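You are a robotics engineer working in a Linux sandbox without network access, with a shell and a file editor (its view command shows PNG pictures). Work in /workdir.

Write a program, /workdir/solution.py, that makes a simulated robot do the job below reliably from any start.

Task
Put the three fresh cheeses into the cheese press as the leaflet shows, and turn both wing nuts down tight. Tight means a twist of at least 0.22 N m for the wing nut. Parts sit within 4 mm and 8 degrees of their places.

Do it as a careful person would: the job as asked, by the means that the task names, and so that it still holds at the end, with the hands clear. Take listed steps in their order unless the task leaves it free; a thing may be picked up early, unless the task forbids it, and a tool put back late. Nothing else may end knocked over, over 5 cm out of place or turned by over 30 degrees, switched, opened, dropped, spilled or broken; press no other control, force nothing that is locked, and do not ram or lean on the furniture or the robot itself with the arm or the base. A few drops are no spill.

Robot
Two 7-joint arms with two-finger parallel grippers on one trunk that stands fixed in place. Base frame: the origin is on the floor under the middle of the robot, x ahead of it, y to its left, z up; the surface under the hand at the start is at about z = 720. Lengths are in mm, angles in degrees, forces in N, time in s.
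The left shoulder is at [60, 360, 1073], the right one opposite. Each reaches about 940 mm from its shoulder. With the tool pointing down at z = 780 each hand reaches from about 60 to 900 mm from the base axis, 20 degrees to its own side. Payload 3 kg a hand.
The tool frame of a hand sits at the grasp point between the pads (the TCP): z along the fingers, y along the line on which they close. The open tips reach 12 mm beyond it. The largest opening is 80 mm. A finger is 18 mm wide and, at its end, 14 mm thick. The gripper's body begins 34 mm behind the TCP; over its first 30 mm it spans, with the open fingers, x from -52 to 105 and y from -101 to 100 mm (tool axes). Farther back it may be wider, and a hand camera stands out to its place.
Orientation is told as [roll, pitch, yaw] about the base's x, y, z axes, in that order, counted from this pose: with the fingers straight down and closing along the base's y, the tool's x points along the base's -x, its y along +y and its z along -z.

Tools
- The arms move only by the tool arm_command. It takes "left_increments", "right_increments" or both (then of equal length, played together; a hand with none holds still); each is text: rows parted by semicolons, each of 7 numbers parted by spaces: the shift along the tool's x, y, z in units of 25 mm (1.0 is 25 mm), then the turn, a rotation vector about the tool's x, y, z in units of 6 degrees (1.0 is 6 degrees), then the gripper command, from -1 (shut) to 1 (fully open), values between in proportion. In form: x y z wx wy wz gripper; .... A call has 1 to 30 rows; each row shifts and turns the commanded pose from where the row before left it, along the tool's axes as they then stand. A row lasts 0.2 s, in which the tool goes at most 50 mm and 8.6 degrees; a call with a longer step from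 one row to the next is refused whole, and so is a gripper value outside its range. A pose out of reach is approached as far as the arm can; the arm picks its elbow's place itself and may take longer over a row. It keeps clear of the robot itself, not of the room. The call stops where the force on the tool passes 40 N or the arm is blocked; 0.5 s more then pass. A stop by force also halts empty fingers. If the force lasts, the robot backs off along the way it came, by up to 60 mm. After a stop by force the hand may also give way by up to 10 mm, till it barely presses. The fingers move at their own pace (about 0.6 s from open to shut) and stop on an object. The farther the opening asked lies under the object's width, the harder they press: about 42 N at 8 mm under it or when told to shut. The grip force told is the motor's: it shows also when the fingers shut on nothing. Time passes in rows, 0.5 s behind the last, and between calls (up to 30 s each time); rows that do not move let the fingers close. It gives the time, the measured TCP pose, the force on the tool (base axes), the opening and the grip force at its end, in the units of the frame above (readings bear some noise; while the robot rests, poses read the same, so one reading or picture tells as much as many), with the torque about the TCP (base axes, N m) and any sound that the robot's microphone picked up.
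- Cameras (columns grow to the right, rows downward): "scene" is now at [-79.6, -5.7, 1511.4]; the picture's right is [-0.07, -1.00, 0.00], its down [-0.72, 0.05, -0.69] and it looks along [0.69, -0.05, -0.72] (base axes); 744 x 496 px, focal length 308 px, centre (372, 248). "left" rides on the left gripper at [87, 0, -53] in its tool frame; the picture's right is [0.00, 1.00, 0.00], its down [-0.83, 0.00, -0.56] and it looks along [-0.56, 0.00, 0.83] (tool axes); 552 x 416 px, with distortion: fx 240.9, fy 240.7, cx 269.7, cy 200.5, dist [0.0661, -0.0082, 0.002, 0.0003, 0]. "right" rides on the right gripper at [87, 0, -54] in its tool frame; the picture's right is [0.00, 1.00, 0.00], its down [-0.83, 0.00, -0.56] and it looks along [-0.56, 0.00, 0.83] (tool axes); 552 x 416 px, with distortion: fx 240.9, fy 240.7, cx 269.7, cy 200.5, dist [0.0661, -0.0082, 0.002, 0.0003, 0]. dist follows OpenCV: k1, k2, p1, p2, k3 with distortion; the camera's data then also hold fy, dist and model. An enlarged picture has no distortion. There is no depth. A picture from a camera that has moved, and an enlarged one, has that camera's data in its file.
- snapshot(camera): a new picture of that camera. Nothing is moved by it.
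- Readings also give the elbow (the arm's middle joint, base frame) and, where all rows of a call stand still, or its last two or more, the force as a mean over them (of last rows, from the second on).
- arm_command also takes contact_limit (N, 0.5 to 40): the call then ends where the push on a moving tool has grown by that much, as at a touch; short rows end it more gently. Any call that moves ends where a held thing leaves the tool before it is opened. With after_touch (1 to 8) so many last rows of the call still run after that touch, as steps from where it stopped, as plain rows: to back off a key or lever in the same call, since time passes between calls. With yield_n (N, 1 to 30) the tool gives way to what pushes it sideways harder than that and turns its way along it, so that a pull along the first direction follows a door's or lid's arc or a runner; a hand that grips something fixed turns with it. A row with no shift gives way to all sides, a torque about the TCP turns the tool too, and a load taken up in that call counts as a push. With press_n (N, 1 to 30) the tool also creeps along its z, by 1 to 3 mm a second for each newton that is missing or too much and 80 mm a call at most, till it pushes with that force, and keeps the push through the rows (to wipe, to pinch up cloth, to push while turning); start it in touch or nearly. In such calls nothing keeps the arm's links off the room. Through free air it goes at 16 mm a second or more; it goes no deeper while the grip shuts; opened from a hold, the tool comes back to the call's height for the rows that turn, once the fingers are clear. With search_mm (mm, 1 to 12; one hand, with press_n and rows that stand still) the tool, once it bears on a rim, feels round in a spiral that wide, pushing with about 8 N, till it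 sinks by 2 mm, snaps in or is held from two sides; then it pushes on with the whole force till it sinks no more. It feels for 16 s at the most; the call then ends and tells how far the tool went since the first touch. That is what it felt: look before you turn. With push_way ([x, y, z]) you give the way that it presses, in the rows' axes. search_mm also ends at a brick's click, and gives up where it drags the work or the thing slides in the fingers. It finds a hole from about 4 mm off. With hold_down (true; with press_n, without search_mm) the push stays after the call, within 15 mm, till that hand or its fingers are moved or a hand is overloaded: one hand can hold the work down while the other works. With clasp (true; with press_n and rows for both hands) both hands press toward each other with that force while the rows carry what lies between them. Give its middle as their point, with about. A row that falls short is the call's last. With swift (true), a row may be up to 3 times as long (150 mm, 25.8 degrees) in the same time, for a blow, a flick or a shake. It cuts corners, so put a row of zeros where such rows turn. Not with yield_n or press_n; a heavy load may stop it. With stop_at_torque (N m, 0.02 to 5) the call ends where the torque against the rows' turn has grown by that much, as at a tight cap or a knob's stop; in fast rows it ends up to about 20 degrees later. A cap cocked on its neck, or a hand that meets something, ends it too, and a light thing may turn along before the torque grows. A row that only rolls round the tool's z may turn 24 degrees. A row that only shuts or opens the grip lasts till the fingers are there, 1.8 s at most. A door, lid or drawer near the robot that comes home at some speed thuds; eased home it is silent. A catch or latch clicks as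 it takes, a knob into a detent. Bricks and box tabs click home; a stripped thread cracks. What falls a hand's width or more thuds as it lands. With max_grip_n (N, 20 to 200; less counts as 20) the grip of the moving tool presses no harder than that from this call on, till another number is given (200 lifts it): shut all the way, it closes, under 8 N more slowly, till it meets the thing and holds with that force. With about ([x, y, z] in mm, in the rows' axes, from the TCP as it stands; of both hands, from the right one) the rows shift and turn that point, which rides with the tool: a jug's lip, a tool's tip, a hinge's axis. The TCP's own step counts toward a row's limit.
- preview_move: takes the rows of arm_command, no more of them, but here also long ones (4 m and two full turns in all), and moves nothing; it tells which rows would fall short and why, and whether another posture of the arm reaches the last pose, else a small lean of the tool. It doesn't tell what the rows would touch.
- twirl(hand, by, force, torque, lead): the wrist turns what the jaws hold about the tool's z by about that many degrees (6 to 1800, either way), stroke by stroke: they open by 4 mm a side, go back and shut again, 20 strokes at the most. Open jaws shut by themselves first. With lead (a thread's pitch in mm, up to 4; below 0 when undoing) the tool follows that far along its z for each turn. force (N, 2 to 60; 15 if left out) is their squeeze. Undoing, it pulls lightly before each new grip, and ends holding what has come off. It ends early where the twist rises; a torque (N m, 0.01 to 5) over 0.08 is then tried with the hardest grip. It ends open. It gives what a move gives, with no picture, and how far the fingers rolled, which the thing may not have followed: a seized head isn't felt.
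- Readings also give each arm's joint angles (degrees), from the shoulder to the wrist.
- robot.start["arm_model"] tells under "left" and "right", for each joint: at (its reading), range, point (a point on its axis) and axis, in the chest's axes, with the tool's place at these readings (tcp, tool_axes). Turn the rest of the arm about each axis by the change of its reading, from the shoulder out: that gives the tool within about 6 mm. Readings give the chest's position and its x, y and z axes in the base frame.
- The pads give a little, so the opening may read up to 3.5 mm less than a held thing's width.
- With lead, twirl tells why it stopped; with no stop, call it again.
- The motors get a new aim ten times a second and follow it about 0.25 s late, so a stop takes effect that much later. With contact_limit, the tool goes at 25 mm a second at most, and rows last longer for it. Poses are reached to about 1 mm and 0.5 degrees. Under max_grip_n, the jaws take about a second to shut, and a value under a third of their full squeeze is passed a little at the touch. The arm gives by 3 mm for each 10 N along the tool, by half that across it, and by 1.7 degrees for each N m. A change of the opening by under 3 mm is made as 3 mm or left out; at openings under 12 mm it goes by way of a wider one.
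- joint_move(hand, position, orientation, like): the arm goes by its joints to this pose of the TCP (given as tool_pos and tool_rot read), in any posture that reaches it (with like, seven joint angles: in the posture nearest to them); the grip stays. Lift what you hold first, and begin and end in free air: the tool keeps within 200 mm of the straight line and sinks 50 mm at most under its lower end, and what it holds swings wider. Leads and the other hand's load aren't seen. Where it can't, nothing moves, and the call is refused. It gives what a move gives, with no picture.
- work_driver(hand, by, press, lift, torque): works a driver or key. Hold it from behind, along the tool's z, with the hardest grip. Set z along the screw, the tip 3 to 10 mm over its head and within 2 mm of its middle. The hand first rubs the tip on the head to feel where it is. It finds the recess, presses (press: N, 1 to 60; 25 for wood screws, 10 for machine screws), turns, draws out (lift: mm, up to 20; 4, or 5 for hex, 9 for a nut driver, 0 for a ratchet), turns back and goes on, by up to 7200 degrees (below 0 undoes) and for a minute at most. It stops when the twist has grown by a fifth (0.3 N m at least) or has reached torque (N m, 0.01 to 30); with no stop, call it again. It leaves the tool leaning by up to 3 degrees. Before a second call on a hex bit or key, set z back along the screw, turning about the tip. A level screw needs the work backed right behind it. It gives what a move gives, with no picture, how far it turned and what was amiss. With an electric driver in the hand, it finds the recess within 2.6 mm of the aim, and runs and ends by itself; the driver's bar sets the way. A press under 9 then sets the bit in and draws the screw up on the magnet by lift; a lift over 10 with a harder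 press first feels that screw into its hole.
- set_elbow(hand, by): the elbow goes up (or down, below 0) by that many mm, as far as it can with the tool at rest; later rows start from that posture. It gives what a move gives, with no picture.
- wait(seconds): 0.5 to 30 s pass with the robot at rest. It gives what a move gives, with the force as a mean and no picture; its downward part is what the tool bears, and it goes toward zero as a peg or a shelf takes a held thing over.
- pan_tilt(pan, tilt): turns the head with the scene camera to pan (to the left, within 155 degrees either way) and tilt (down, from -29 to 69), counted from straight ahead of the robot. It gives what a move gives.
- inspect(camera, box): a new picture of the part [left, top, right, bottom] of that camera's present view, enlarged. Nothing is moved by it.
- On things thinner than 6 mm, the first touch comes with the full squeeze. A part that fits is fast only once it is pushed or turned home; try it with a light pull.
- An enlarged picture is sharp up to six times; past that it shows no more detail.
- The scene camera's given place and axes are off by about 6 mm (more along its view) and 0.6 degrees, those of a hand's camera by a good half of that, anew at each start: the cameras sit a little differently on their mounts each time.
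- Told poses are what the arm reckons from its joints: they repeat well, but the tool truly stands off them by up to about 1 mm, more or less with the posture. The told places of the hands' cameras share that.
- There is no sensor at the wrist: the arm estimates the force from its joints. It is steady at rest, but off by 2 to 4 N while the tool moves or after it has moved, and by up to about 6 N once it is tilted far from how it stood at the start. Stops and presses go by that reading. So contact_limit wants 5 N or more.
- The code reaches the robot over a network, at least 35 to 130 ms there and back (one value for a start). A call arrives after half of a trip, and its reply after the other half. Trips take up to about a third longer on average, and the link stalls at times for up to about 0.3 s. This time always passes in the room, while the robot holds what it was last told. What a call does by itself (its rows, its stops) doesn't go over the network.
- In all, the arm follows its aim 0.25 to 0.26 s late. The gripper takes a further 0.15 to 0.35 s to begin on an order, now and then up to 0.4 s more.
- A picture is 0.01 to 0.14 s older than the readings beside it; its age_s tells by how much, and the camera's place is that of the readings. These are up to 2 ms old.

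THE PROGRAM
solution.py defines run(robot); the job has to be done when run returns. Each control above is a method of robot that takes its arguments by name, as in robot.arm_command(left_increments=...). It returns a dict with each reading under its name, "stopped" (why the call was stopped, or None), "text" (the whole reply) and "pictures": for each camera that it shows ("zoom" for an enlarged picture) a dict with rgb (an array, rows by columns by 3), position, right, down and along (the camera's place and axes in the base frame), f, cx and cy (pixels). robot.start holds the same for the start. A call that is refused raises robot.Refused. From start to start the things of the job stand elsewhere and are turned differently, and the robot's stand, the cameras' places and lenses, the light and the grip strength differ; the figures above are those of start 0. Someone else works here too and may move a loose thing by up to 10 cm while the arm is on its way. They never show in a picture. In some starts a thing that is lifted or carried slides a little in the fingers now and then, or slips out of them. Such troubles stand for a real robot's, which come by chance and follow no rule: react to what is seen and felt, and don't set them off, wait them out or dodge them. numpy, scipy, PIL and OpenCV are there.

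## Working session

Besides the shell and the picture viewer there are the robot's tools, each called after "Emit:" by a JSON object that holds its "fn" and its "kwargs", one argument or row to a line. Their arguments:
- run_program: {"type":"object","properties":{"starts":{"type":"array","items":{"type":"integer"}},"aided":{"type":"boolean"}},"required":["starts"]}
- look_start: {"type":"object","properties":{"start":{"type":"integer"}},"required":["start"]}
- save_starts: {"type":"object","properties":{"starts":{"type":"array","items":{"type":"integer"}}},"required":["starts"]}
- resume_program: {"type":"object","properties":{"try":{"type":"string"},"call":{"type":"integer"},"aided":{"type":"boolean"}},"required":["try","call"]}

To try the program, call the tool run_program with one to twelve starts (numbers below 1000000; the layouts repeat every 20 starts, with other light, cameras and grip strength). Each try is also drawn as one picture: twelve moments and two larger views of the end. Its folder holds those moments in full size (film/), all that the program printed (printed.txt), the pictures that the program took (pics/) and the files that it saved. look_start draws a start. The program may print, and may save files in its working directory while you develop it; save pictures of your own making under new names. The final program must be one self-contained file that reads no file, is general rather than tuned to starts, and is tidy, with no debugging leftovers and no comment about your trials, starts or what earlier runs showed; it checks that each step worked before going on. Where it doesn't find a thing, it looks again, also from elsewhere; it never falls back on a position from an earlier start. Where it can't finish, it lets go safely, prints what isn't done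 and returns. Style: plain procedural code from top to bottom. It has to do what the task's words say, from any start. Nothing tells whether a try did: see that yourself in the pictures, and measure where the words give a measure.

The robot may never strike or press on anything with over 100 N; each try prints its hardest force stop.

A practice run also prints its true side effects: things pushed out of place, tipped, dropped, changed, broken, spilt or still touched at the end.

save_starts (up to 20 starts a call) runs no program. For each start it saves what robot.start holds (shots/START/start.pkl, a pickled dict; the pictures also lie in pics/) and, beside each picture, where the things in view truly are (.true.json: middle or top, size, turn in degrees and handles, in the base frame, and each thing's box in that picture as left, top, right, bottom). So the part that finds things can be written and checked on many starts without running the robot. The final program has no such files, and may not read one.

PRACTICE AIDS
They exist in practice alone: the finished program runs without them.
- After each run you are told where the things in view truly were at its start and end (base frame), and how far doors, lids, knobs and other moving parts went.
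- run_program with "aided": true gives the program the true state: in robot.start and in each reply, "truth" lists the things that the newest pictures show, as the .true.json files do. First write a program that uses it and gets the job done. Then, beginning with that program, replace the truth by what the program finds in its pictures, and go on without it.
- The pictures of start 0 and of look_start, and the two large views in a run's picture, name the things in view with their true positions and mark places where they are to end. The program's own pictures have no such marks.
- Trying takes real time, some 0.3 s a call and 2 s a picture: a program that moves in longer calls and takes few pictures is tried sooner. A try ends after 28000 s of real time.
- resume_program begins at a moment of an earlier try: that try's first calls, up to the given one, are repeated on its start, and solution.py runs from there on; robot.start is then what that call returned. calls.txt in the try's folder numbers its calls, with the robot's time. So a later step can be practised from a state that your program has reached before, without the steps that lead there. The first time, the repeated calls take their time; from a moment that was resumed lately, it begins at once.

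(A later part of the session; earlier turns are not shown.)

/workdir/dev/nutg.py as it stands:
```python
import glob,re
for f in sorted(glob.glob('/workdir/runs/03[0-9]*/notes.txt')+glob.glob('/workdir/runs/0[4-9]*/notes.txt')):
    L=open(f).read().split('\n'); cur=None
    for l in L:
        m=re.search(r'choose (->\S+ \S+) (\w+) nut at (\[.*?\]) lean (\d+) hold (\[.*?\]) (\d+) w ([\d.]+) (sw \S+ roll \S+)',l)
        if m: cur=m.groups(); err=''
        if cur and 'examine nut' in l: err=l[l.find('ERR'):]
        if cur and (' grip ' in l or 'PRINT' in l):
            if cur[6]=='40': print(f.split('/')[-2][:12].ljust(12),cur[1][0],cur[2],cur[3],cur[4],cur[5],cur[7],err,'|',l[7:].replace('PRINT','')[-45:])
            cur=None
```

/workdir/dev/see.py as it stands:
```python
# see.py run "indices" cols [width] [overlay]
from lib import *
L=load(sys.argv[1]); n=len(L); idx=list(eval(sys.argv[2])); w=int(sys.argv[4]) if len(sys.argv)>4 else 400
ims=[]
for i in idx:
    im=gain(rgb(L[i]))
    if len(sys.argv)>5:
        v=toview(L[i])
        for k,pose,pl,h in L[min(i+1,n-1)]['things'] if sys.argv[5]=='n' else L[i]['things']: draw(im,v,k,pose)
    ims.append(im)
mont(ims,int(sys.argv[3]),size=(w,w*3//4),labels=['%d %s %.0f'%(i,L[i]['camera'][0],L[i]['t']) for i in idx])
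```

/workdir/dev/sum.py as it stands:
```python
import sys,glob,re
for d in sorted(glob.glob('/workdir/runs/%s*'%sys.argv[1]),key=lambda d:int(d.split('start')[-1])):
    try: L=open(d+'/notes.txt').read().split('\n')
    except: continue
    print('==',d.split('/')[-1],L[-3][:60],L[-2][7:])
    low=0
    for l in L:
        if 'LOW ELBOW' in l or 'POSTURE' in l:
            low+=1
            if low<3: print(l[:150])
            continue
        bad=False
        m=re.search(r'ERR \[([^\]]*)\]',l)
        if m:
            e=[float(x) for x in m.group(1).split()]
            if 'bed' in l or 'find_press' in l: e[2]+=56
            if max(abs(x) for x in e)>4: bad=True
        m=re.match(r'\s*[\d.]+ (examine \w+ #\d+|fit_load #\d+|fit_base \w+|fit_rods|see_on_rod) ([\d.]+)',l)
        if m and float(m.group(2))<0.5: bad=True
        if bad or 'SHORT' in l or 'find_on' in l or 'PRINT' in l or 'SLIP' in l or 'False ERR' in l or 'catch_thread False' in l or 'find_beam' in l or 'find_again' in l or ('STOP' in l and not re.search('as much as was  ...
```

```bash
cd /workdir; python3 dev/sum.py 039 | cut -c1-200 | awk '{c[$2$3$4$5$6$7$8$9]++; if (c[$2$3$4$5$6$7$8$9]<4) print}' | head -150; python3 dev/nutg.py | tail -30
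```

```text
== 039_start60 2153.1 cpu 680 calls 1069 pics 276 real 2269
 215.7 PRINT put the left mould in: a mould is not where it was
 224.8 find_again mould missing []
 665.8 PRINT start the right nut: a nut is not where it was
 745.7 survey missing ['nut']
 770.6 find_on_press nut 0.55 ['ERR [0.7 1.8 4. ] tilt 90.3/90']
 798.1 find_on_press nut 0.58 ['ERR [0.7 1.8 4. ] tilt 90.3/90']
 798.1 find_again nut missing ['nut']
 798.1 PRINT start the right nut: a nut is not in sight
 822.3   POSTURE left [-145.   39.  126.  149.  -35.   61.    7.] [428.8, 499.4, 1018.5]
 823.0   POSTURE left [-145.   39.  126.  149.  -35.   61.    7.] [428.4, 499.6, 1020.2]
 896.7 survey missing ['nut']
 922.6 find_on_press nut 0.54 ['ERR [0.7 1.8 4. ] tilt 90.3/90']
 951.5 find_on_press nut 0.62 ['ERR [0.7 1.8 4. ] tilt 90.3/90']
 951.5 find_again nut missing ['nut']
 951.5 PRINT start the right nut: a nut is not in sight
1069.1 survey missing ['nut']
1096.0 find_on_press nut 0.57 ['ERR [0.7 1.8 4. ] tilt 90.3/90']
1125.5 find_on_press nut 0.72 ['ERR [0.7 1.8 4. ] tilt 90.3/90']
1125.5 find_again nut missing ['nut']
1250.4 find_on_press nut 0.53 ['ERR [0.7 1.8 4. ] tilt 90.3/90']
1280.3 find_on_press nut 0.70 ['ERR [0.7 1.8 4. ] tilt 90.3/90']
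1411.2 find_on_press nut 0.55 ['ERR [0.7 1.8 4. ] tilt 90.3/90']
1440.8 find_on_press nut 0.64 ['ERR [0.7 1.8 4. ] tilt 90.3/90']
1590.7 find_on_press nut 0.58 ['ERR [0.7 1.8 4. ] tilt 90.3/90']
1624.3 find_on_press nut 0.65 ['ERR [0.7 1.8 4. ] tilt 90.3/90']
1751.0 find_on_press nut 0.56 ['ERR [0.7 1.8 4. ] tilt 90.3/90']
1782.6 find_on_press nut 0.68 ['ERR [0.7 1.8 4. ] tilt 90.3/90']
1913.6 find_on_press nut 0.51 ['ERR [0.7 1.8 4. ] tilt 90.3/90']
1942.9 find_on_press nut 0.69 ['ERR [0.7 1.8 4. ] tilt 90.3/90']
2094.6 find_on_press nut 0.56 ['ERR [0.7 1.8 4. ] tilt 90.3/90']
2125.7 find_on_press nut 0.62 ['ERR [0.7 1.8 4. ] tilt 90.3/90']
2153.1 PRINT Not done: start the right nut, start the left nut, tighten the nuts
== 039_start63 1864.4 cpu 118 calls 1103 pics 199 real 1993
 644.4   POSTURE right [ 93.  59. -57. 107.  41.  47.  81.] [555.0, 7.0, 805.8]
 649.6   POSTURE right [ 120.   29. -142.  150.   21.   55.  -37.] [430.6, -500.2, 1020.4]
 683.1   STOP arm_command stopped in row 3 (left hand): the force on the tool passed its limit at 40 N (the readings are from after the 
 688.5 PRINT start the right nut: the fingers have missed the nut
 704.0 find_again nut missing []
 795.6 fit_rods 0.00 d [0. 0. 0.] [ 0. -0.  0.]
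 833.1 fit_rods 0.00 d [0. 0. 0.] [ 0. -0.  0.]
 856.3   STOP arm_command stopped in row 1 (right hand): it sank and bears again, or is held from two sides; the commanded pose is now t
 878.9 fit_rods 0.00 d [0. 0. 0.] [ 0. -0.  0.]
 911.0 catch_thread False h 15.5
 911.0 PRINT start the right nut: the nut does not take the thread
1156.1 PRINT start the left nut: the fingers meet something on their way to the nut
1170.5 find_again nut missing []
1203.8   SLIP right nut rows 5 from [ 834. -348.  736.] at [ 834. -348.  751.] to [ 834. -348.  761.] F 24.9 
1203.8 PRINT start the left nut: the nut has slipped out of the right hand
1218.8 find_again nut missing []
1317.5 PRINT start the left nut: the fingers meet something on their way to the nut
1432.1   SLIP right nut rows 42 from [550. -56. 761.] at [551. -48. 752.] to [556.  43. 749.] F 32.2 
1442.5 PRINT start the left nut: the right hand does not get to its place
1444.5   SLIP right nut rows 5 from [556.  43. 760.] at [556.   3. 737.] to [556.   3. 749.] F 24.8 
1444.5 PRINT start the left nut: the nut has slipped out of the right hand
1540.0 PRINT start the left nut: a nut is not where it was
1864.4 PRINT The press is filled and both nuts are tight.
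== 039_start65 1860.6 cpu 127 calls 1067 pics 196 real 1870
 249.4 fit_base bed 0.47 d [-0.1 -0.2 -0. ] [ 0. -0. -0.] ERR [  0.8   1.8 -56. ] tilt 0.0/0
 491.1   SLIP left follower rows 37 from [754. 151. 789.] at [658.  38. 841.] to [751.  35. 861.] F 0.0 
 491.1 PRINT put the left follower in: the follower has slipped out of the left hand
 506.4 find_again follower missing []
 539.9   SLIP right follower rows 24 from [652.  20. 798.] at [690.  40. 866.] to [752.  37. 863.] F 0.1 
 539.9 PRINT put the left follower in: the follower has slipped out of the right hand
 556.1 find_on_press follower 0.53 ['ERR [1.5 2.1 0.2] tilt 17.7/17']
 564.7 find_again follower missing []
 642.5   SLIP left follower rows 36 from [838. 172. 785.] at [757. 175. 861.] to [748. -40. 862.] F 0.1 
 642.5 PRINT put the middle follower in: the follower has slipped out of the left hand
 655.5 find_again follower missing []
 700.2 fit_base mould 0.48 d [-4.6  1.  -0. ] [0. 0. 0.] ERR [-4.1  1.4 -0. ] tilt 0.0/0
 704.0 fit_base mould 0.50 d [-2.3  0.7  0. ] [-0. -0. -0.] ERR [-6.3  2.1 -0. ] tilt 0.0/0
 707.6 fit_base mould 0.46 d [ 1.1 -0.4  0. ] [0. 0. 0.] ERR [-5.2  1.7 -0. ] tilt 0.0/0
 714.0 fit_base mould 0.49 d [-1.6 -3.3  0. ] [ 0. -0.  0.] ERR [-6.9 -1.5 -0. ] tilt 0.0/0
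 716.0 fit_base mould 0.51 d [ 0.5 -0.3  0. ] [0. 0. 0.] ERR [-6.4 -1.8 -0. ] tilt 0.0/0
 725.1 fit_base mould 0.51 d [ 0.6 -0.   0. ] [0. 0. 0.] ERR [-5.9 -1.9 -0. ] tilt 0.0/0
 732.7 PRINT put the middle follower in: the follower does not go down to its seat
 737.3   SLIP left follower rows 11 from [740. -43. 861.] at [636.   4. 779.] to [635.   4. 779.] F 0.0 
 737.3 PRINT put the middle follower in: the follower has slipped out of the left hand
 806.7 fit_base mould 0.52 d [9.4 9.5 0. ] [-0. -0. -0.] ERR [ 3.5  5.7 -0. ] tilt 0.0/0
 942.8   POSTURE left [-131.   53.  116.  146.  -49.   73.   17.] [431.0, 500.3, 1021.1]
 943.6   POSTURE left [-131.   53.  116.  146.  -49.   73.   17.] [431.1, 499.9, 1021.1]
1391.9 fit_load #182 0.43 d [0. 0. 0.] [ 0. -0.  0.] ERR [-0.5 -1.8 -0.3] tilt 0.8/1
1425.0   STOP arm_command stopped in row 1 (left hand): it sank and bears again, or is held from two sides; the commanded pose is now th
1452.4 PRINT start the left nut: the fingers have missed the nut's hub
1860.6 PRINT The press is filled and both nuts are tight.
== 039_start66 1583.5 cpu 139 calls 918 pics 169 real 1723
 291.8 sits_right False ERR [-0.5  0.5  1.2] tilt 1.2/0
 291.8 PRINT put the right cheese in: the cheese does not sit right
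 323.6 PRINT put the right cheese in: the fingers have missed the cheese
 339.6 find_on_press cheese 0.84 ['ERR [-1.4  0.8  1.1] tilt 5.1/0']
 339.6 find_again cheese missing []
 386.4 PRINT put the right cheese in: the fingers have missed the cheese
 417.5 find_on_press cheese 0.84 ['ERR [-20.5  10.1  56. ] tilt 0.4/0']
 417.5 find_again cheese missing []
 435.2 examine cheese #70 0.55 d [ 14.8 -20.4  -8. ] [ 2.1 -1.6 -0. ] ERR [ -6.3 -11.   48. ] tilt 2.6/0
 447.9 examine cheese #71 0.57 d [-4.7 20.5 -5.9] [-4.6 -1.6 -0.1] ERR [-11.5  11.1  42.1] tilt 3.7/0
 452.5 examine cheese #72 0.68 d [ 1.6  8.1 -6.2] [2.3 2.8 0.1] ERR [-9.  18.4 35.9] tilt 0.1/0
 454.5 examine cheese #73 0.52 d [ 0.4  6.9 -2.5] [2.1 0.3 0. ] ERR [-8.5 24.6 33.4] tilt 2.0/0
 477.0 PRINT put the right cheese in: the fingers have missed the cheese
 493.5 find_on_press cheese 0.82 ['ERR [-20.6  77.9  47. ] tilt 7.7/0']
 493.5 find_again cheese missing []
 517.5 examine cheese #76 0.59 d [15.5 10.5 -3.8] [-4.4 -9.8  0.8] ERR [-8.5 90.  43.4] tilt 3.6/0
 521.6 examine cheese #77 0.54 d [-2.1  4.2 -4.3] [1.  0.9 0. ] ERR [-10.3  93.9  39.1] tilt 2.2/0
 523.7 examine cheese #78 0.54 d [-6.7  9.  -2.3] [1.9 1.4 0. ] ERR [-16.5 102.3  36.8] tilt 0.2/0
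 561.5 find_on_press cheese 0.91 ['ERR [ 1.7  0.2 -1.1] tilt 2.9/0']
 912.0   POSTURE left [-143.   41.  124.  149.  -38.   62.    9.] [426.9, 500.7, 1018.1]
 912.8   POSTURE left [-143.   41.  124.  149.  -38.   63.    9.] [427.2, 500.2, 1019.7]
1028.6   STOP arm_command stopped in row 1 (right hand): it sank and bears again, or is held from two sides; the commanded pose is now t
1291.3   STOP arm_command stopped in row 1 (left hand): it sank and bears again, or is held from two sides; the commanded pose is now th
1583.5 PRINT The press is filled and both nuts are tight.
== 039_start67 1534.8 cpu 104 calls 902 pics 167 real 1580
 639.0   POSTURE left [-143.   40.  124.  148.  -37.   62.    8.] [430.0, 500.6, 1018.9]
 639.9   POSTURE left [-142.   40.  124.  148.  -37.   62.    8.] [430.4, 500.1, 1019.4]
 668.9 PRINT start the right nut: the fingers have missed the nut
== 039_start68 2241.5 cpu 574 calls 1178 pics 289 real 2525
 656.3   POSTURE left [-139.   44.  121.  148.  -41.   65.   12.] [428.4, 499.8, 1018.8]
 657.1   POSTURE left [-139.   44.  121.  148.  -41.   65.   12.] [428.2, 499.9, 1019.4]
 858.9 PRINT start the left nut: a nut is not where it was
 963.9 find_on_press nut 0.65 ['ERR [ 0.1  0.2 -0. ] tilt 0.0/0']
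 988.0 find_on_press nut 0.60 ['ERR [ 0.1  0.2 -0. ] tilt 0.0/0']
 988.0 PRINT start the left nut: a nut is not in sight
1105.6 find_on_press nut 0.61 ['ERR [ 0.1  0.2 -0. ] tilt 0.0/0']
1129.5 find_on_press nut 0.54 ['ERR [ 0.1  0.2 -0. ] tilt 0.0/0']
1268.2 find_on_press nut 0.57 ['ERR [ 1.  -0.2 -0. ] tilt 0.0/0']
1292.6 find_on_press nut 0.60 ['ERR [ 1.  -0.2 -0. ] tilt 0.0/0']
1415.9 find_on_press nut 0.62 ['ERR [ 1.  -0.2 -0. ] tilt 0.0/0']
1441.7 find_on_press nut 0.71 ['ERR [ 1.  -0.2 -0. ] tilt 0.0/0']
1568.3 find_on_press nut 0.60 ['ERR [ 1.  -0.2 -0. ] tilt 0.0/0']
1594.2 find_on_press nut 0.61 ['ERR [ 1.  -0.2 -0. ] tilt 0.0/0']
1736.8 find_on_press nut 0.63 ['ERR [-2.5 -0.6 -0. ] tilt 0.0/0']
1763.2 find_on_press nut 0.52 ['ERR [-2.5 -0.6 -0. ] tilt 0.0/0']
1879.9 find_on_press nut 0.65 ['ERR [-2.5 -0.6 -0. ] tilt 0.0/0']
1905.0 find_on_press nut 0.56 ['ERR [-2.5 -0.6 -0. ] tilt 0.0/0']
2031.1 find_on_press nut 0.62 ['ERR [-2.5 -0.6 -0. ] tilt 0.0/0']
2056.7 find_on_press nut 0.59 ['ERR [-2.5 -0.6 -0. ] tilt 0.0/0']
2196.8 find_on_press nut 0.59 ['ERR [ 0.9 -0.8 -0. ] tilt 0.0/0']
2220.2 find_on_press nut 0.58 ['ERR [ 0.9 -0.8 -0. ] tilt 0.0/0']
2241.5 PRINT Not done: start the left nut, tighten the nuts
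== 039_start69 1376.9 cpu 81 calls 806 pics 146 real 1566
 642.1   POSTURE left [-136.   46.  120.  147.  -43.   67.   13.] [430.5, 499.6, 1020.4]
 643.6   POSTURE left [-136.   46.  120.  147.  -43.   67.   13.] [430.5, 499.6, 1020.4]
 674.6 PRINT start the right nut: the fingers have missed the nut
 994.9   STOP arm_command stopped in row 1 (left hand): it sank and bears again, or is held from two sides; the commanded pose is now th
== 039_start71  938.2 cpu 81 calls 585 pics 135 real 1015
 627.6 PRINT start the right nut: no nut can be brought to its place
 655.3 PRINT start the right nut: no nut can be brought to its place
 663.2   POSTURE right [ 119.   29. -141.  149.   22.   56.  -38.] [430.5, -500.3, 1021.0]
 664.0   POSTURE right [ 119.   29. -140.  149.   22.   56.  -38.] [430.5, -500.7, 1021.4]
 684.6 PRINT start the right nut: no nut can be brought to its place
 938.2 PRINT Not done: start the right nut, start the left nut, tighten the nuts
037_start44  l [628.  56. 727.] 90 [ 2.  7. 16.] 55 sw 19,-29 roll -73 ERR [ 0.7  1.  -2.3] tilt 90.0/90 | grip 39.0 33.5
037_start44  l [635.  88. 718.] 0 [-0.  5. 22.] 0 sw 0,-0 roll 40 ERR [ 0.6 -0.8 -1.6] tilt 0.3/0 | grip 40.6 31.4
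037_start44  r [ 625. -505.  729.] 90 [-0.  8. 17.] 55 sw -3,34 roll -26 ERR [ 0.3  0.2 -0.3] tilt 90.0/90 | grip 40.7 33.9
037_start55  r [ 740. -380.  740.] 90 [-2.  7. 17.] 45 sw -27,-36 roll 99 ERR [0.2 0.1 1. ] tilt 90.5/90 | grip 40.0 37.9
037_start55  l [587.  -3. 731.] 91 [-2.  5. 14.] 67 sw -5,-24 roll 67 ERR [-1.4 -0.4  1.5] tilt 91.0/90 | the left nut: the fingers have missed the nut
037_start55  l [600. -17. 722.] 1 [ 0. -2. 21.] 0 sw 0,-1 roll -52 ERR [-1.4  1.1  2. ] tilt 0.2/0 | grip 40.4 38.0
037_start58  r [566. -39. 730.] 89 [ 2.  5. 14.] 67 sw 11,-19 roll -48 ERR [-0.7 -0.3  0.8] tilt 90.0/90 | grip 39.2 30.9
037_start58  r [ 681. -607.  730.] 90 [-2.  6. 15.] 55 sw -34,-8 roll 80 ERR [1.2 1.8 0.6] tilt 89.9/90 | the left nut: the fingers have missed the nut
039_start63  l [560.  12. 727.] 90 [ 2.  7. 17.] 45 sw 25,-38 roll -66 ERR [ 1.1  0.  -1.9] tilt 90.4/90 | he right nut: the fingers have missed the nut
039_start63  l [567.  25. 727.] 89 [ 2.  6. 16.] 45 sw 8,-43 roll -90 ERR [ 1.6 -1.  -1.8] tilt 89.5/90 | grip 39.3 31.9
039_start63  r [ 846. -349.  730.] 90 [ 2.  6. 11.] 67 sw -5,-23 roll -58 ERR [ 0.9 -1.   0.7] tilt 90.3/90 | ingers meet something on their way to the nut
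039_start63  r [ 846. -349.  729.] 90 [ 2.  6. 11.] 67 sw -5,-22 roll -58 ERR [ 1.3 -0.9  0.5] tilt 90.1/90 | grip 39.3 31.6
039_start63  r [562.  38. 727.] 89 [-2.  7. 17.] 45 sw -3,-44 roll 91 ERR [ 1.4  1.5 -1.9] tilt 89.4/90 | ingers meet something on their way to the nut
039_start63  r [565. -55. 729.] 89 [ 2.  6. 14.] 67 sw -0,-22 roll -77 ERR [ 3.  -0.  -0.3] tilt 90.0/90 | grip 39.3 32.4
039_start63  r [591. -12. 728.] 88 [ 2.  5. 14.] 67 sw 0,-21 roll -79 ERR [ 2.8 -0.3 -0.2] tilt 89.0/90 | grip 39.4 32.0
039_start65  r [ 653. -401.  740.] 88 [ 2.  5. 14.] 67 sw 7,20 roll 119 ERR [ 0.1  0.7 -0.5] tilt 89.5/90 | grip 39.1 34.0
039_start65  r [549.  46. 717.] 1 [-0.  2. 20.] 0 sw -1,0 roll -70 ERR [ 2.9  0.6 -2.7] tilt 0.6/0 | grip 40.6 31.6
039_start65  r [549. -49. 729.] 90 [ 2.  5. 14.] 67 sw 1,-23 roll -75 ERR [ 0.6  0.3 -0.2] tilt 90.1/90 | grip 39.3 33.0
039_start65  r [551.  85. 717.] 1 [-0.  2. 20.] 0 sw -1,0 roll -72 ERR [ 3.4  0.5 -3.2] tilt 0.8/0 | grip 40.6 31.6
039_start66  r [580.  13. 728.] 91 [ 2.  6. 14.] 67 sw -0,-24 roll -82 ERR [ 2.5  0.2 -0.8] tilt 90.5/90 | grip 39.0 37.5
039_start66  r [580. -49. 729.] 89 [-2.  5. 14.] 67 sw 9,-20 roll -53 ERR [-0.9  0.2  0.1] tilt 89.8/90 | grip 39.0 37.8
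039_start67  r [574.  43. 728.] 91 [-2.  6. 16.] 45 sw -1,-46 roll 95 ERR [ 0.4  0.5 -1.3] tilt 90.8/90 | he right nut: the fingers have missed the nut
039_start67  l [570. -17. 728.] 90 [-2.  6. 14.] 67 sw 2,-23 roll 87 ERR [ 1.6  0.9 -0.8] tilt 90.6/90 | grip 39.3 33.0
039_start67  r [ 709. -273.  743.] 123 [-0.  6.  6.] 115 sw 0,8 roll -57 ERR [-0.2 -1.2 -1. ] tilt 122.5/122 | grip 40.8 31.3
039_start67  l [573.  43. 733.] 123 [ 0.  9. 13.] 115 sw -4,-7 roll 45 ERR [ 1.4  0.3 -1. ] tilt 122.8/122 | grip 40.6 31.6
039_start67  r [572. -52. 728.] 90 [ 2.  6. 14.] 67 sw -1,-23 roll -77 ERR [ 0.5 -0.8 -0.7] tilt 90.1/90 | grip 39.3 33.1
039_start68  r [587.  -3. 728.] 89 [ 2.  6. 14.] 67 sw 4,-22 roll -68 ERR [ 2.   0.4 -0.9] tilt 89.6/90 | grip 39.2 36.3
039_start69  r [577.  38. 728.] 91 [-2.  6. 16.] 45 sw -0,-46 roll 96 ERR [-0.5  2.2 -1.5] tilt 90.5/90 | he right nut: the fingers have missed the nut
039_start69  r [ 772. -464.  738.] 90 [-2.  6. 15.] 55 sw -35,3 roll 47 ERR [-0.1  1.1 -1.4] tilt 90.3/90 | grip 39.2 32.2
039_start69  l [588.  28. 727.] 90 [-2.  7. 17.] 45 sw 15,-43 roll -82 ERR [-0.1  1.8 -2. ] tilt 90.2/90 | grip 39.2 32.1
```

```bash
cd /workdir; awk '$1>600 && $1<750' runs/039_start60/notes.txt | cut -c1-220; echo; awk '$1>780 && $1<940' runs/039_start68/notes.txt | cut -c1-220; echo;  awk '$1>570 && $1<660' runs/039_start71/notes.txt | cut -c1-220
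```

```text
 602.6 fit_load #98 0.80 d [-0.1 -0.  -0.2] [0.2 0.1 0. ] ERR [-0.  -0.6 -0.2] tilt 0.2/0
 602.6 fit_rods 1.00 d [-0.1 -0.1  0. ] [-0. -0. -0.]
 606.0 line_up sw 0,0 roll 24
 610.2 fit_load #100 0.75 d [-0.2 -0.1 -0.4] [-0.4 -0.  -0. ] ERR [-0.4 -1.1 -0.6] tilt 0.4/0
 614.7 sits_right True ERR [-0.4 -2.1 -0. ] tilt 0.0/0
 614.7 SAVE start_nut_-128.0_435 call 435
 614.7 real 698
 614.7 choose []->('bed', 0) none cpu 64
 622.2 examine nut #103 0.82 d [ 0.4  2.3 -4.3] [ 7.2 -9.4  1. ] ERR [-0.1 -0.4 -0.4] tilt 80.1/80
 622.2 choose nut->('bed', 0) none cpu 65
 622.2 choose nut->('board', 0) none cpu 66
 622.2 choose ->('board', 90) right nut at [ 675. -488.  729.] lean 80 hold [ 0. 14.  6.] 90 w 11 sw 10,0 roll -30 cpu 67
 629.2 examine nut #105 0.73 d [ 0.1  0.5 -0. ] [0.  0.1 0.3] ERR [-0.   0.  -0.4] tilt 80.1/80
 630.8 examine nut #106 0.75 d [ 0.5 -0.6  0. ] [ 0.  -0.1 -0.7] ERR [ 0.6 -0.5 -0.4] tilt 80.1/80
 644.2 grip 13.3 32.7
 645.7 fit_load #107 0.78 d [ 0.5 -0.9  0.5] [-0.6 -0.  -0.1] ERR [ 0.5 -0.2  0.5] tilt 80.7/82
 654.4 fit_load #108 0.75 d [-0.1 -0.8  0.1] [-0.3 -1.7 -1.2] ERR [ 0.4  0.1 -0.4] tilt 91.5/91
 654.4 line_up sw 0,3 roll 13
 665.8 PRINT start the right nut: a nut is not where it was
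 665.8 SAVE recover_1_470 call 470
 665.8 real 760
 677.6   joint_move right [ 41. -44. -58. 148. -40.  65.  11.] -> [-27. -23.   6. 151.   3.  52. -23.] [429.9, -499.7, 1019.8] 2.6s
 745.7 survey missing ['nut']

 782.1 stroke right 180 False h 2.2 [785.1, -148.7, 876.8] F [-2.2, -0.6, 2.5] w 15.8
 791.4 stroke right 180 False h 1.6 [785.3, -148.4, 876.6] F [-1.5, -0.7, 3.0] w 15.8
 801.4 stroke right 180 False h 1.0 [785.2, -148.0, 876.8] F [0.4, -0.2, 0.5] w 15.8
 804.9 SAVE start_nut_128.0_545 call 545
 804.9 real 929
 804.9 choose []->('bed', 0) none cpu 69
 814.2 examine nut #116 0.78 d [0.8 0.1 3.1] [-16.9  -9.9  -2.4] ERR [ 0.6  0.3 -1.6] tilt 90.5/90
 814.2 choose nut->('bed', 0) none cpu 69
 814.2 choose nut->('board', 0) none cpu 71
 814.2 choose ->('board', 90) right nut at [ 720. -299.  740.] lean 91 hold [ 0. 14.  6.] 90 w 11 sw -14,-12 roll 77 cpu 71
 823.8 examine nut #118 0.69 d [ 0.7  0.1 -0. ] [-0.2 -0.   0.3] ERR [ 1.3  0.4 -1.5] tilt 90.4/90
 825.3 examine nut #119 0.72 d [-0.3  0.6 -0. ] [0.1 0.3 0.1] ERR [ 1.   0.9 -1.5] tilt 90.3/90
 838.8 grip 13.3 36.1
 840.4 fit_load #120 0.72 d [1.9 1.3 1. ] [ 1.3 -2.1 -1.4] ERR [ 0.5  0.9 -0.3] tilt 92.7/91
 847.1 fit_load #121 0.74 d [-0.1  0.3  0. ] [0.  0.  1.1] ERR [ 0.5  0.3 -0.8] tilt 90.0/89
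 847.1 line_up sw 0,2 roll 13
 858.9 PRINT start the left nut: a nut is not where it was
 858.9 SAVE recover_1_579 call 579
 858.9 real 991
 869.2   joint_move right [ 23. -31. -43. 150. -25.  56.  -1.] -> [-28. -23.   7. 151.   3.  52. -23.] [430.0, -500.2, 1020.3] 2.2s
 937.5 survey missing ['nut']

 574.8   joint_move left [ 25. -31. -45. 149. -26.  57.  -1.] -> [-27. -23.   7. 151.   3.  52. -24.] [430.1, 499.5, 1019.9] 2.3s
 574.8 choose ->('bed', 0) right beam at [ 552. -121.  720.] lean 0 hold [ -0. -47.  14.] 0 w 32 sw -0,-0 roll 24 cpu 60
 581.3 examine beam #92 0.75 d [ 3.  -2.8  0.1] [ 0.2 -0.   0.8] ERR [1.  0.2 0.1] tilt 0.2/0
 583.1 examine beam #93 0.69 d [ 0.1 -0.1  0.1] [-0.2  0.1 -0. ] ERR [1.1 0.2 0.1] tilt 0.1/0
 592.8 grip 31.7 35.9
 594.5 fit_load #94 0.81 d [ 0.4  0.5 -0.3] [-0.4  0.1  0.4] ERR [ 0.8 -0.6 -0.2] tilt 0.2/0
 599.8 fit_rods 1.00 d [ 0.2  0.4 -0. ] [-0.  -0.  -0.1]
 603.6 fit_load #98 0.81 d [0.2 0.  0.1] [0.2 0.  0. ] ERR [ 1.1 -0.4  0.1] tilt 0.2/0
 603.6 fit_rods 1.00 d [0.2 0.5 0. ] [-0. -0.  0.]
 607.5 line_up sw 0,-0 roll 26
 611.9 fit_load #100 0.75 d [ 0.1 -0.2 -0.2] [ 0.3 -0.1  0. ] ERR [ 0.8 -0.9  0.1] tilt 0.5/0
 616.7 sits_right True ERR [ 0.4 -0.5 -0. ] tilt 0.0/0
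 616.7 SAVE start_nut_-128.0_434 call 434
 616.7 real 760
 616.7 choose []->('bed', 0) none cpu 62
 627.6 examine nut #103 0.63 d [-1.6 -0.1 -1.8] [ 2.5 -2.  -1.2] ERR [-1.2 -0.7  0.2] tilt 88.3/88
 627.6 choose nut->('bed', 0) none cpu 63
 627.6 choose nut->('board', 0) none cpu 63
 627.6 choose nut->('board', 90) none cpu 63
 627.6 choose nut->('board', 180) none cpu 63
 627.6 PRINT start the right nut: no nut can be brought to its place
 627.6 SAVE recover_1_440 call 440
 627.6 real 772
 638.8   joint_move right [ 23. -31. -42. 150. -25.  56.  -1.] -> [-28. -23.   7. 151.   3.  52. -23.] [429.8, -500.1, 1020.2] 2.3s
 640.4 SAVE start_nut_-128.0_445 call 445
 640.4 real 780
 640.4 choose []->('bed', 0) none cpu 63
 655.3 examine nut #105 0.69 d [ 0.9  0.4 -0.5] [-0.2  0.5 -0.1] ERR [-0.2 -0.3 -0.3] tilt 88.3/88
 655.3 choose nut->('bed', 0) none cpu 64
 655.3 choose nut->('board', 0) none cpu 65
 655.3 choose nut->('board', 90) none cpu 65
 655.3 choose nut->('board', 180) none cpu 65
 655.3 PRINT start the right nut: no nut can be brought to its place
 655.3 SAVE recover_2_452 call 452
 655.3 real 793
```

```bash
cd /workdir/dev; python3 see.py 039_start60 "[106,107,108,109,110,111]" 3 500; cp ../a.png ../b.png; python3 see.py 039_start68 "[119,120,121,122,123,124]" 3 500; sed -n 455,472p ../runs/039_start60/calls.txt | cut -c1-260
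```

```text
455 645.7 s arm_command
456 645.8 s inspect
457 646.1 s preview_move
458 653.4 s arm_command
459 654.4 s arm_command
460 654.4 s inspect
461 656.0 s arm_command
462 657.6 s arm_command
463 658.6 s wait
464 660.4 s arm_command
465 660.5 s preview_move
466 662.0 s arm_command
467 662.1 s inspect
468 662.2 s preview_move
469 665.8 s arm_command
470 665.8 s inspect
471 667.9 s arm_command
472 673.5 s arm_command
```

View /workdir/b.png

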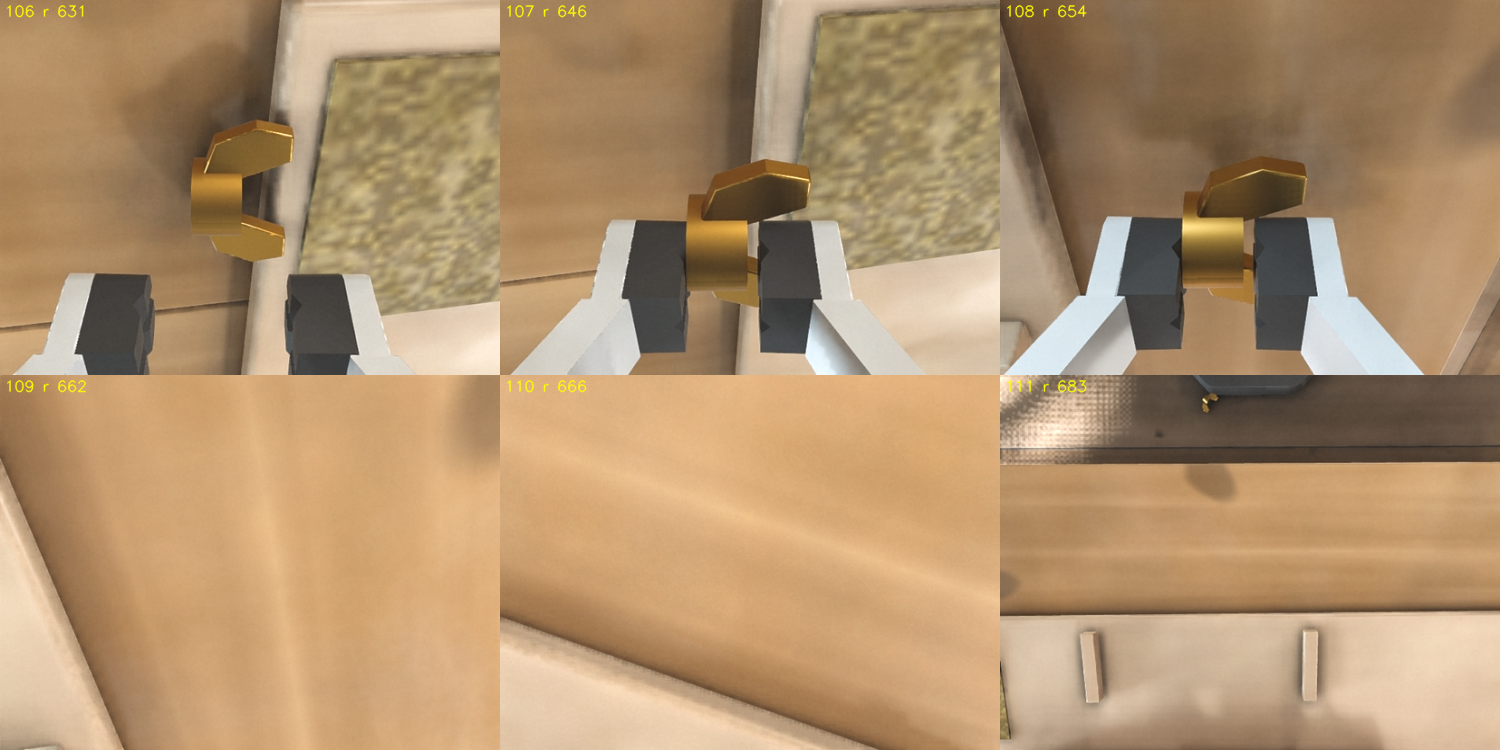

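View /workdir/a.png

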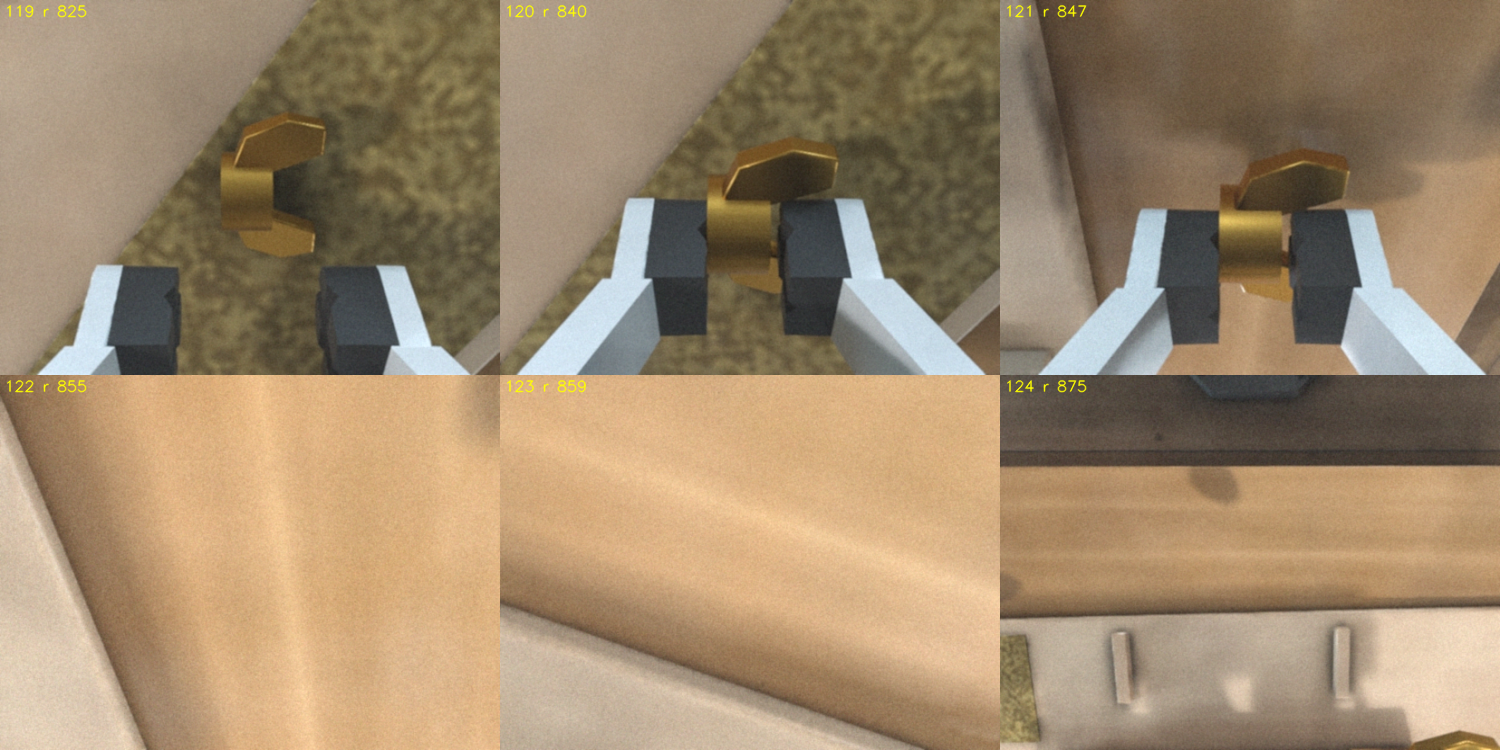

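```bash
cd /workdir; for f in runs/0*/notes.txt; do grep -A9 'choose.* nut at.* w 11 ' $f | grep -E 'choose.*w 11|grip|PRINT|SLIP|examine' | sed "s|^|$(echo $f | cut -d/ -f2) |" | cut -c1-170; done | grep -v 'examine' | head -60; ls runs/039_start60/film | head -20
```

```text
033_start103   99.4 choose ->('board', 90) right nut at [ 793. -172.  738.] lean 90 hold [-3. 14.  6.] 90 w 11 sw -6,-4 roll 65 cpu 29
033_start103  119.9 grip 10.6 30.3
033_start105  205.3 choose ->('board', 90) right nut at [ 808. -367.  729.] lean 88 hold [ 5. 15.  6.] 90 w 11 sw 2,1 roll -36 cpu 38
033_start105  225.1 grip 10.5 27.6
033_start106   99.3 choose ->('board', 90) right nut at [ 594. -274.  728.] lean 87 hold [-3. 14.  6.] 90 w 11 sw -6,-8 roll -109 cpu 29
033_start106  117.6 grip 10.6 34.7
033_start106  206.3 choose ->('board', 90) right nut at [ 797. -387.  729.] lean 90 hold [-3. 14.  8.] 82 w 11 sw 11,4 roll -69 cpu 46
033_start106  223.0 grip 10.4 35.2
033_start108   98.7 choose ->('board', 90) right nut at [ 694. -382.  741.] lean 90 hold [-3. 14.  6.] 90 w 11 sw -8,-4 roll -109 cpu 32
033_start108  118.5 grip 10.5 29.9
033_start108  267.9 choose ->('board', 90) right nut at [ 719. -298.  741.] lean 90 hold [ 3. 14.  6.] 90 w 11 sw -6,-5 roll 78 cpu 76
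033_start108  289.9 grip 10.5 31.1
033_start110  101.0 choose ->('board', 90) right nut at [ 682. -542.  728.] lean 90 hold [-3. 14.  8.] 82 w 11 sw 12,0 roll 105 cpu 30
033_start110  122.6 grip 10.5 37.2
033_start110  219.3 choose ->('board', 90) left nut at [633.  -3. 729.] lean 90 hold [ 0. 14.  6.] 90 w 11 sw -11,-15 roll 41 cpu 53
033_start110  236.7 grip 10.7 37.0
033_start111  100.0 choose ->('board', 90) right nut at [ 838. -295.  729.] lean 88 hold [ 5. 15.  6.] 90 w 11 sw 1,1 roll -24 cpu 31
033_start111  118.0 grip 10.2 38.2
033_start111  241.0 choose ->('board', 90) right nut at [ 721. -470.  738.] lean 90 hold [ 0. 14.  6.] 90 w 11 sw 14,18 roll 107 cpu 54
033_start111  264.1 grip 10.6 38.5
033_start113  100.7 choose ->('board', 90) right nut at [ 810. -365.  739.] lean 91 hold [ 0. 14.  6.] 90 w 11 sw 0,4 roll -63 cpu 35
033_start113  125.1 grip 10.6 28.7
033_start113  250.6 choose ->('board', 90) right nut at [ 591. -255.  729.] lean 90 hold [ 0. 14.  6.] 90 w 11 sw -0,0 roll -47 cpu 62
033_start113  272.3 grip 10.8 29.3
033_start113  298.2 choose ->('board', 90) left nut at [569.  70. 726.] lean 90 hold [-3. 14.  8.] 82 w 11 sw 8,-8 roll -17 cpu 71
033_start113  324.6 grip 13.4 28.6
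033_start118  186.8 choose ->('board', 90) right nut at [ 828. -486.  729.] lean 90 hold [-5. 15.  8.] 82 w 11 sw 9,-1 roll -32 cpu 36
033_start118  205.0 grip 10.2 37.0
034_start50  676.7 choose ->('board', 90) right nut at [ 682. -542.  729.] lean 90 hold [-3. 14.  6.] 90 w 11 sw 5,5 roll 105 cpu 65
034_start50  696.8 grip 10.5 32.4
037_start42 1047.8 choose ->('board', 90) right nut at [ 811. -410.  740.] lean 92 hold [ 0. 14.  6.] 90 w 11 sw -13,-8 roll -95 cpu 97
037_start42 1066.5 grip 10.5 25.2
037_start42 1068.0   SLIP right nut rows 5 from [ 811. -403.  754.] at [ 812. -404.  779.] to [ 811. -403.  779.] F 18.2 
037_start42 1068.0 PRINT start the left nut: the nut has slipped out of the right hand
037_start42 1111.5 choose ->('board', 90) right nut at [ 808. -421.  738.] lean 90 hold [ 3. 14.  6.] 90 w 11 sw 7,5 roll -97 cpu 102
037_start42 1126.6 grip 10.5 25.0
037_start42 1172.7 choose ->('board', 90) right nut at [571.  -6. 727.] lean 91 hold [ 0. 14.  6.] 90 w 11 sw 16,-11 roll -20 cpu 106
037_start42 1194.7 grip 14.0 24.8
037_start44  795.3 choose ->('board', 90) right nut at [ 777. -354.  737.] lean 90 hold [ 0. 14.  6.] 90 w 11 sw 6,-20 roll -28 cpu 72
037_start44  814.6 grip 10.7 33.4
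037_start55  931.6 choose ->('board', 90) right nut at [ 842. -196.  740.] lean 90 hold [ 5. 14. 10.] 74 w 11 sw 10,-12 roll 70 cpu 85
037_start55  951.5 grip 12.0 38.3
037_start58  585.6 choose ->('board', 90) right nut at [ 829. -484.  731.] lean 91 hold [-5. 15.  6.] 90 w 11 sw 1,-1 roll -33 cpu 59
037_start58  603.9 grip 10.2 30.5
037_start58  631.2 choose ->('board', 0) right nut at [566. -39. 730.] lean 89 hold [ 2.  5. 14.] 67 w 40 sw 11,-19 roll -48 cpu 64
039_start60  622.2 choose ->('board', 90) right nut at [ 675. -488.  729.] lean 80 hold [ 0. 14.  6.] 90 w 11 sw 10,0 roll -30 cpu 67
039_start60  644.2 grip 13.3 32.7
039_start60  665.8 PRINT start the right nut: a nut is not where it was
039_start63  599.5 choose ->('board', 90) right nut at [ 796. -171.  739.] lean 90 hold [-5. 15.  6.] 90 w 11 sw 1,1 roll 65 cpu 61
039_start63  620.6 grip 10.5 31.8
039_start63 1232.8 choose ->('board', 90) right nut at [ 844. -356.  728.] lean 89 hold [ 5. 15.  6.] 90 w 11 sw 1,-0 roll -17 cpu 89
039_start63 1252.1 grip 10.7 32.0
039_start63 1361.6 choose ->('board', 90) left nut at [562.  38. 727.] lean 89 hold [ 0. 14.  6.] 90 w 11 sw 19,-1 roll -16 cpu 98
039_start63 1380.2 grip 10.7 31.4
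039_start65 1132.6 choose ->('board', 90) right nut at [ 807. -365.  729.] lean 88 hold [ 5. 15.  6.] 90 w 11 sw 2,1 roll -37 cpu 102
039_start65 1152.3 grip 10.7 31.1
039_start65 1186.0 choose ->('board', 90) left nut at [557.  41. 726.] lean 89 hold [ 0. 14.  6.] 90 w 11 sw 18,-0 roll -15 cpu 107
039_start65 1208.6 grip 13.5 33.6
039_start66  855.5 choose ->('board', 90) right nut at [ 594. -274.  730.] lean 88 hold [-3. 14.  6.] 90 w 11 sw -7,-8 roll -108 cpu 118
039_start66  873.5 grip 10.5 37.9
00_0s.png
01_45s.png
02_110s.png
03_185s.png
04_316s.png
05_489s.png
06_673s.png
07_976s.png
08_1213s.png
09_1509s.png
10_1774s.png
11_2153s.png
```

```bash
cd /workdir; awk '$1>640 && $1<740' runs/039_start63/notes.txt | cut -c1-250; echo; awk '$1>630 && $1<700' runs/039_start67/notes.txt | cut -c1-220; echo;  awk '$1>635 && $1<700' runs/039_start69/notes.txt | cut -c1-220; awk '$2>645 && $2<672' runs/039_start67/calls.txt
```

```text
 644.4   POSTURE right [ 93.  59. -57. 107.  41.  47.  81.] [555.0, 7.0, 805.8]
 649.6   POSTURE right [ 120.   29. -142.  150.   21.   55.  -37.] [430.6, -500.2, 1020.4]
 650.4   POSTURE right [ 120.   29. -142.  150.   21.   56.  -37.] [430.6, -500.1, 1020.4]
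 656.2   joint_move right [ 120.   29. -142.  150.   21.   56.  -37.] -> [-27. -23.   6. 151.   3.  52. -23.] [430.1, -499.6, 1019.9] 5.8s
 665.3 examine nut #105 0.81 d [-2.1  5.2 -2.4] [-15.2  -9.9   2.6] ERR [ 1.1  0.7 -2. ] tilt 90.5/90
 665.3 choose nut->('bed', 0) none cpu 65
 665.3 choose ->('board', 0) left nut at [560.  12. 727.] lean 90 hold [ 2.  7. 17.] 45 w 40 sw 25,-38 roll -66 cpu 66
 673.5 examine nut #107 0.77 d [ 0.5 -0.5 -0. ] [-0.1  0.1 -0.9] ERR [ 1.5  0.4 -2. ] tilt 90.3/90
 675.0 examine nut #108 0.74 d [-0.3 -0.3  0. ] [0.1 0.  0.1] ERR [ 1.1  0.  -1.9] tilt 90.4/90
 683.1   STOP arm_command stopped in row 3 (left hand): the force on the tool passed its limit at 40 N (the readings are from after the 
 688.5 PRINT start the right nut: the fingers have missed the nut
 688.5 SAVE recover_1_479 call 479
 688.5 real 819
 704.0 find_again nut missing []
 704.0 SAVE start_nut_-128.0_486 call 486
 704.0 real 831
 704.0 choose []->('bed', 0) none cpu 68
 712.5 examine nut #110 0.79 d [ 0.2  0.9 -3.1] [-1.2  2.4  2.9] ERR [ 1.2  0.1 -1.8] tilt 89.3/90
 712.5 choose nut->('bed', 0) none cpu 69
 712.5 choose ->('board', 0) left nut at [567.  25. 727.] lean 89 hold [ 2.  6. 16.] 45 w 40 sw 8,-43 roll -90 cpu 70
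 721.0 examine nut #112 0.79 d [ 0.6 -0.7 -0. ] [-0.1  0.   0. ] ERR [ 1.8 -0.6 -1.8] tilt 89.3/90
 722.5 examine nut #113 0.74 d [-0.2 -0.5  0. ] [ 0.  -0.2 -0.4] ERR [ 1.6 -1.  -1.8] tilt 89.5/90
 728.9   STOP arm_command stopped in row 12 (left hand): the force on the tool changed by as much as was asked; the commanded pose now l
 732.0 grip 39.3 31.9
 733.5 fit_load #114 0.75 d [-0.3 -0.4  1.5] [-0.5 -0.9  1.6] ERR [ 0.6 -0.8  0.4] tilt 90.2/90

 631.5 examine nut #103 0.78 d [-0.3 -2.8 -1.7] [18.4 -1.4 -0.1] ERR [ 1.4  0.3 -1.4] tilt 91.1/90
 631.5 choose nut->('bed', 0) none cpu 68
 639.0   POSTURE left [-143.   40.  124.  148.  -37.   62.    8.] [430.0, 500.6, 1018.9]
 639.9   POSTURE left [-142.   40.  124.  148.  -37.   62.    8.] [430.4, 500.1, 1019.4]
 644.2   joint_move left [-142.   40.  124.  148.  -37.   62.    8.] -> [-27. -23.   7. 150.   3.  53. -23.] [430.7, 499.4, 1020.2] 4.3s
 644.2 choose ->('board', 0) right nut at [574.  43. 728.] lean 91 hold [-2.  6. 16.] 45 w 40 sw -1,-46 roll 95 cpu 69
 654.4 examine nut #105 0.80 d [-0.7  0.1 -0. ] [-0.3  0.3 -0.1] ERR [ 0.7  0.4 -1.4] tilt 90.9/90
 656.0 examine nut #106 0.81 d [-0.3  0.1  0. ] [-0.2  0.1 -0.3] ERR [ 0.4  0.5 -1.3] tilt 90.8/90
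 662.3   STOP arm_command stopped in row 12 (right hand): the force on the tool changed by as much as was asked; the commanded pose now 
 664.0   STOP arm_command stopped in row 3 (right hand): the held thing left the tool; the commanded pose is now the measured one
 668.9 PRINT start the right nut: the fingers have missed the nut
 668.9 SAVE recover_1_456 call 456
 668.9 real 741
 685.8 find_again nut missing []
 685.8 SAVE start_nut_-128.0_463 call 463
 685.8 real 755
 685.8 choose []->('bed', 0) none cpu 71
 694.3 examine nut #108 0.84 d [-0.5  0.2 -5.9] [  8.8 -32.   -0.3] ERR [ 0.6  0.8 -1.4] tilt 90.6/90
 694.3 choose nut->('bed', 0) none cpu 72
 694.3 choose nut->('board', 0) none cpu 73

 635.1 examine nut #105 0.68 d [ 0.2 -2.8 -1.8] [18.6 -1.1 -0.1] ERR [ 0.5  0.7 -1.5] tilt 91.0/90
 635.1 choose nut->('bed', 0) none cpu 63
 642.1   POSTURE left [-136.   46.  120.  147.  -43.   67.   13.] [430.5, 499.6, 1020.4]
 643.6   POSTURE left [-136.   46.  120.  147.  -43.   67.   13.] [430.5, 499.6, 1020.4]
 648.3   joint_move left [-136.   46.  120.  147.  -43.   67.   13.] -> [-28. -23.   7. 150.   3.  53. -23.] [429.6, 499.7, 1020.0] 4.7s
 648.3 choose ->('board', 0) right nut at [577.  38. 728.] lean 91 hold [-2.  6. 16.] 45 w 40 sw -0,-46 roll 96 cpu 64
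 658.8 examine nut #107 0.82 d [-0.7  1.4 -0. ] [-0.2  0.3 -0.1] ERR [-0.2  2.1 -1.5] tilt 90.8/90
 660.4 examine nut #108 0.80 d [-0.3  0.  -0. ] [-0.2  0.2 -0.2] ERR [-0.5  2.2 -1.5] tilt 90.5/90
 666.8   STOP arm_command stopped in row 12 (right hand): the force on the tool changed by as much as was asked; the commanded pose now 
 674.6 PRINT start the right nut: the fingers have missed the nut
 674.6 SAVE recover_1_468 call 468
 674.6 real 810
 690.8 find_again nut missing []
 690.8 SAVE start_nut_-128.0_475 call 475
 690.8 real 823
 690.8 choose []->('bed', 0) none cpu 66
442 645.8 s arm_command
443 652.4 s arm_command
444 654.4 s arm_command
445 654.6 s inspect
446 656.0 s arm_command
447 656.0 s inspect
448 656.8 s arm_command
449 657.7 s arm_command
450 658.5 s arm_command
451 659.3 s arm_command
452 662.3 s arm_command
453 664.0 s arm_command
454 665.4 s wait
455 666.9 s arm_command
456 668.9 s arm_command
457 671.2 s arm_command
```

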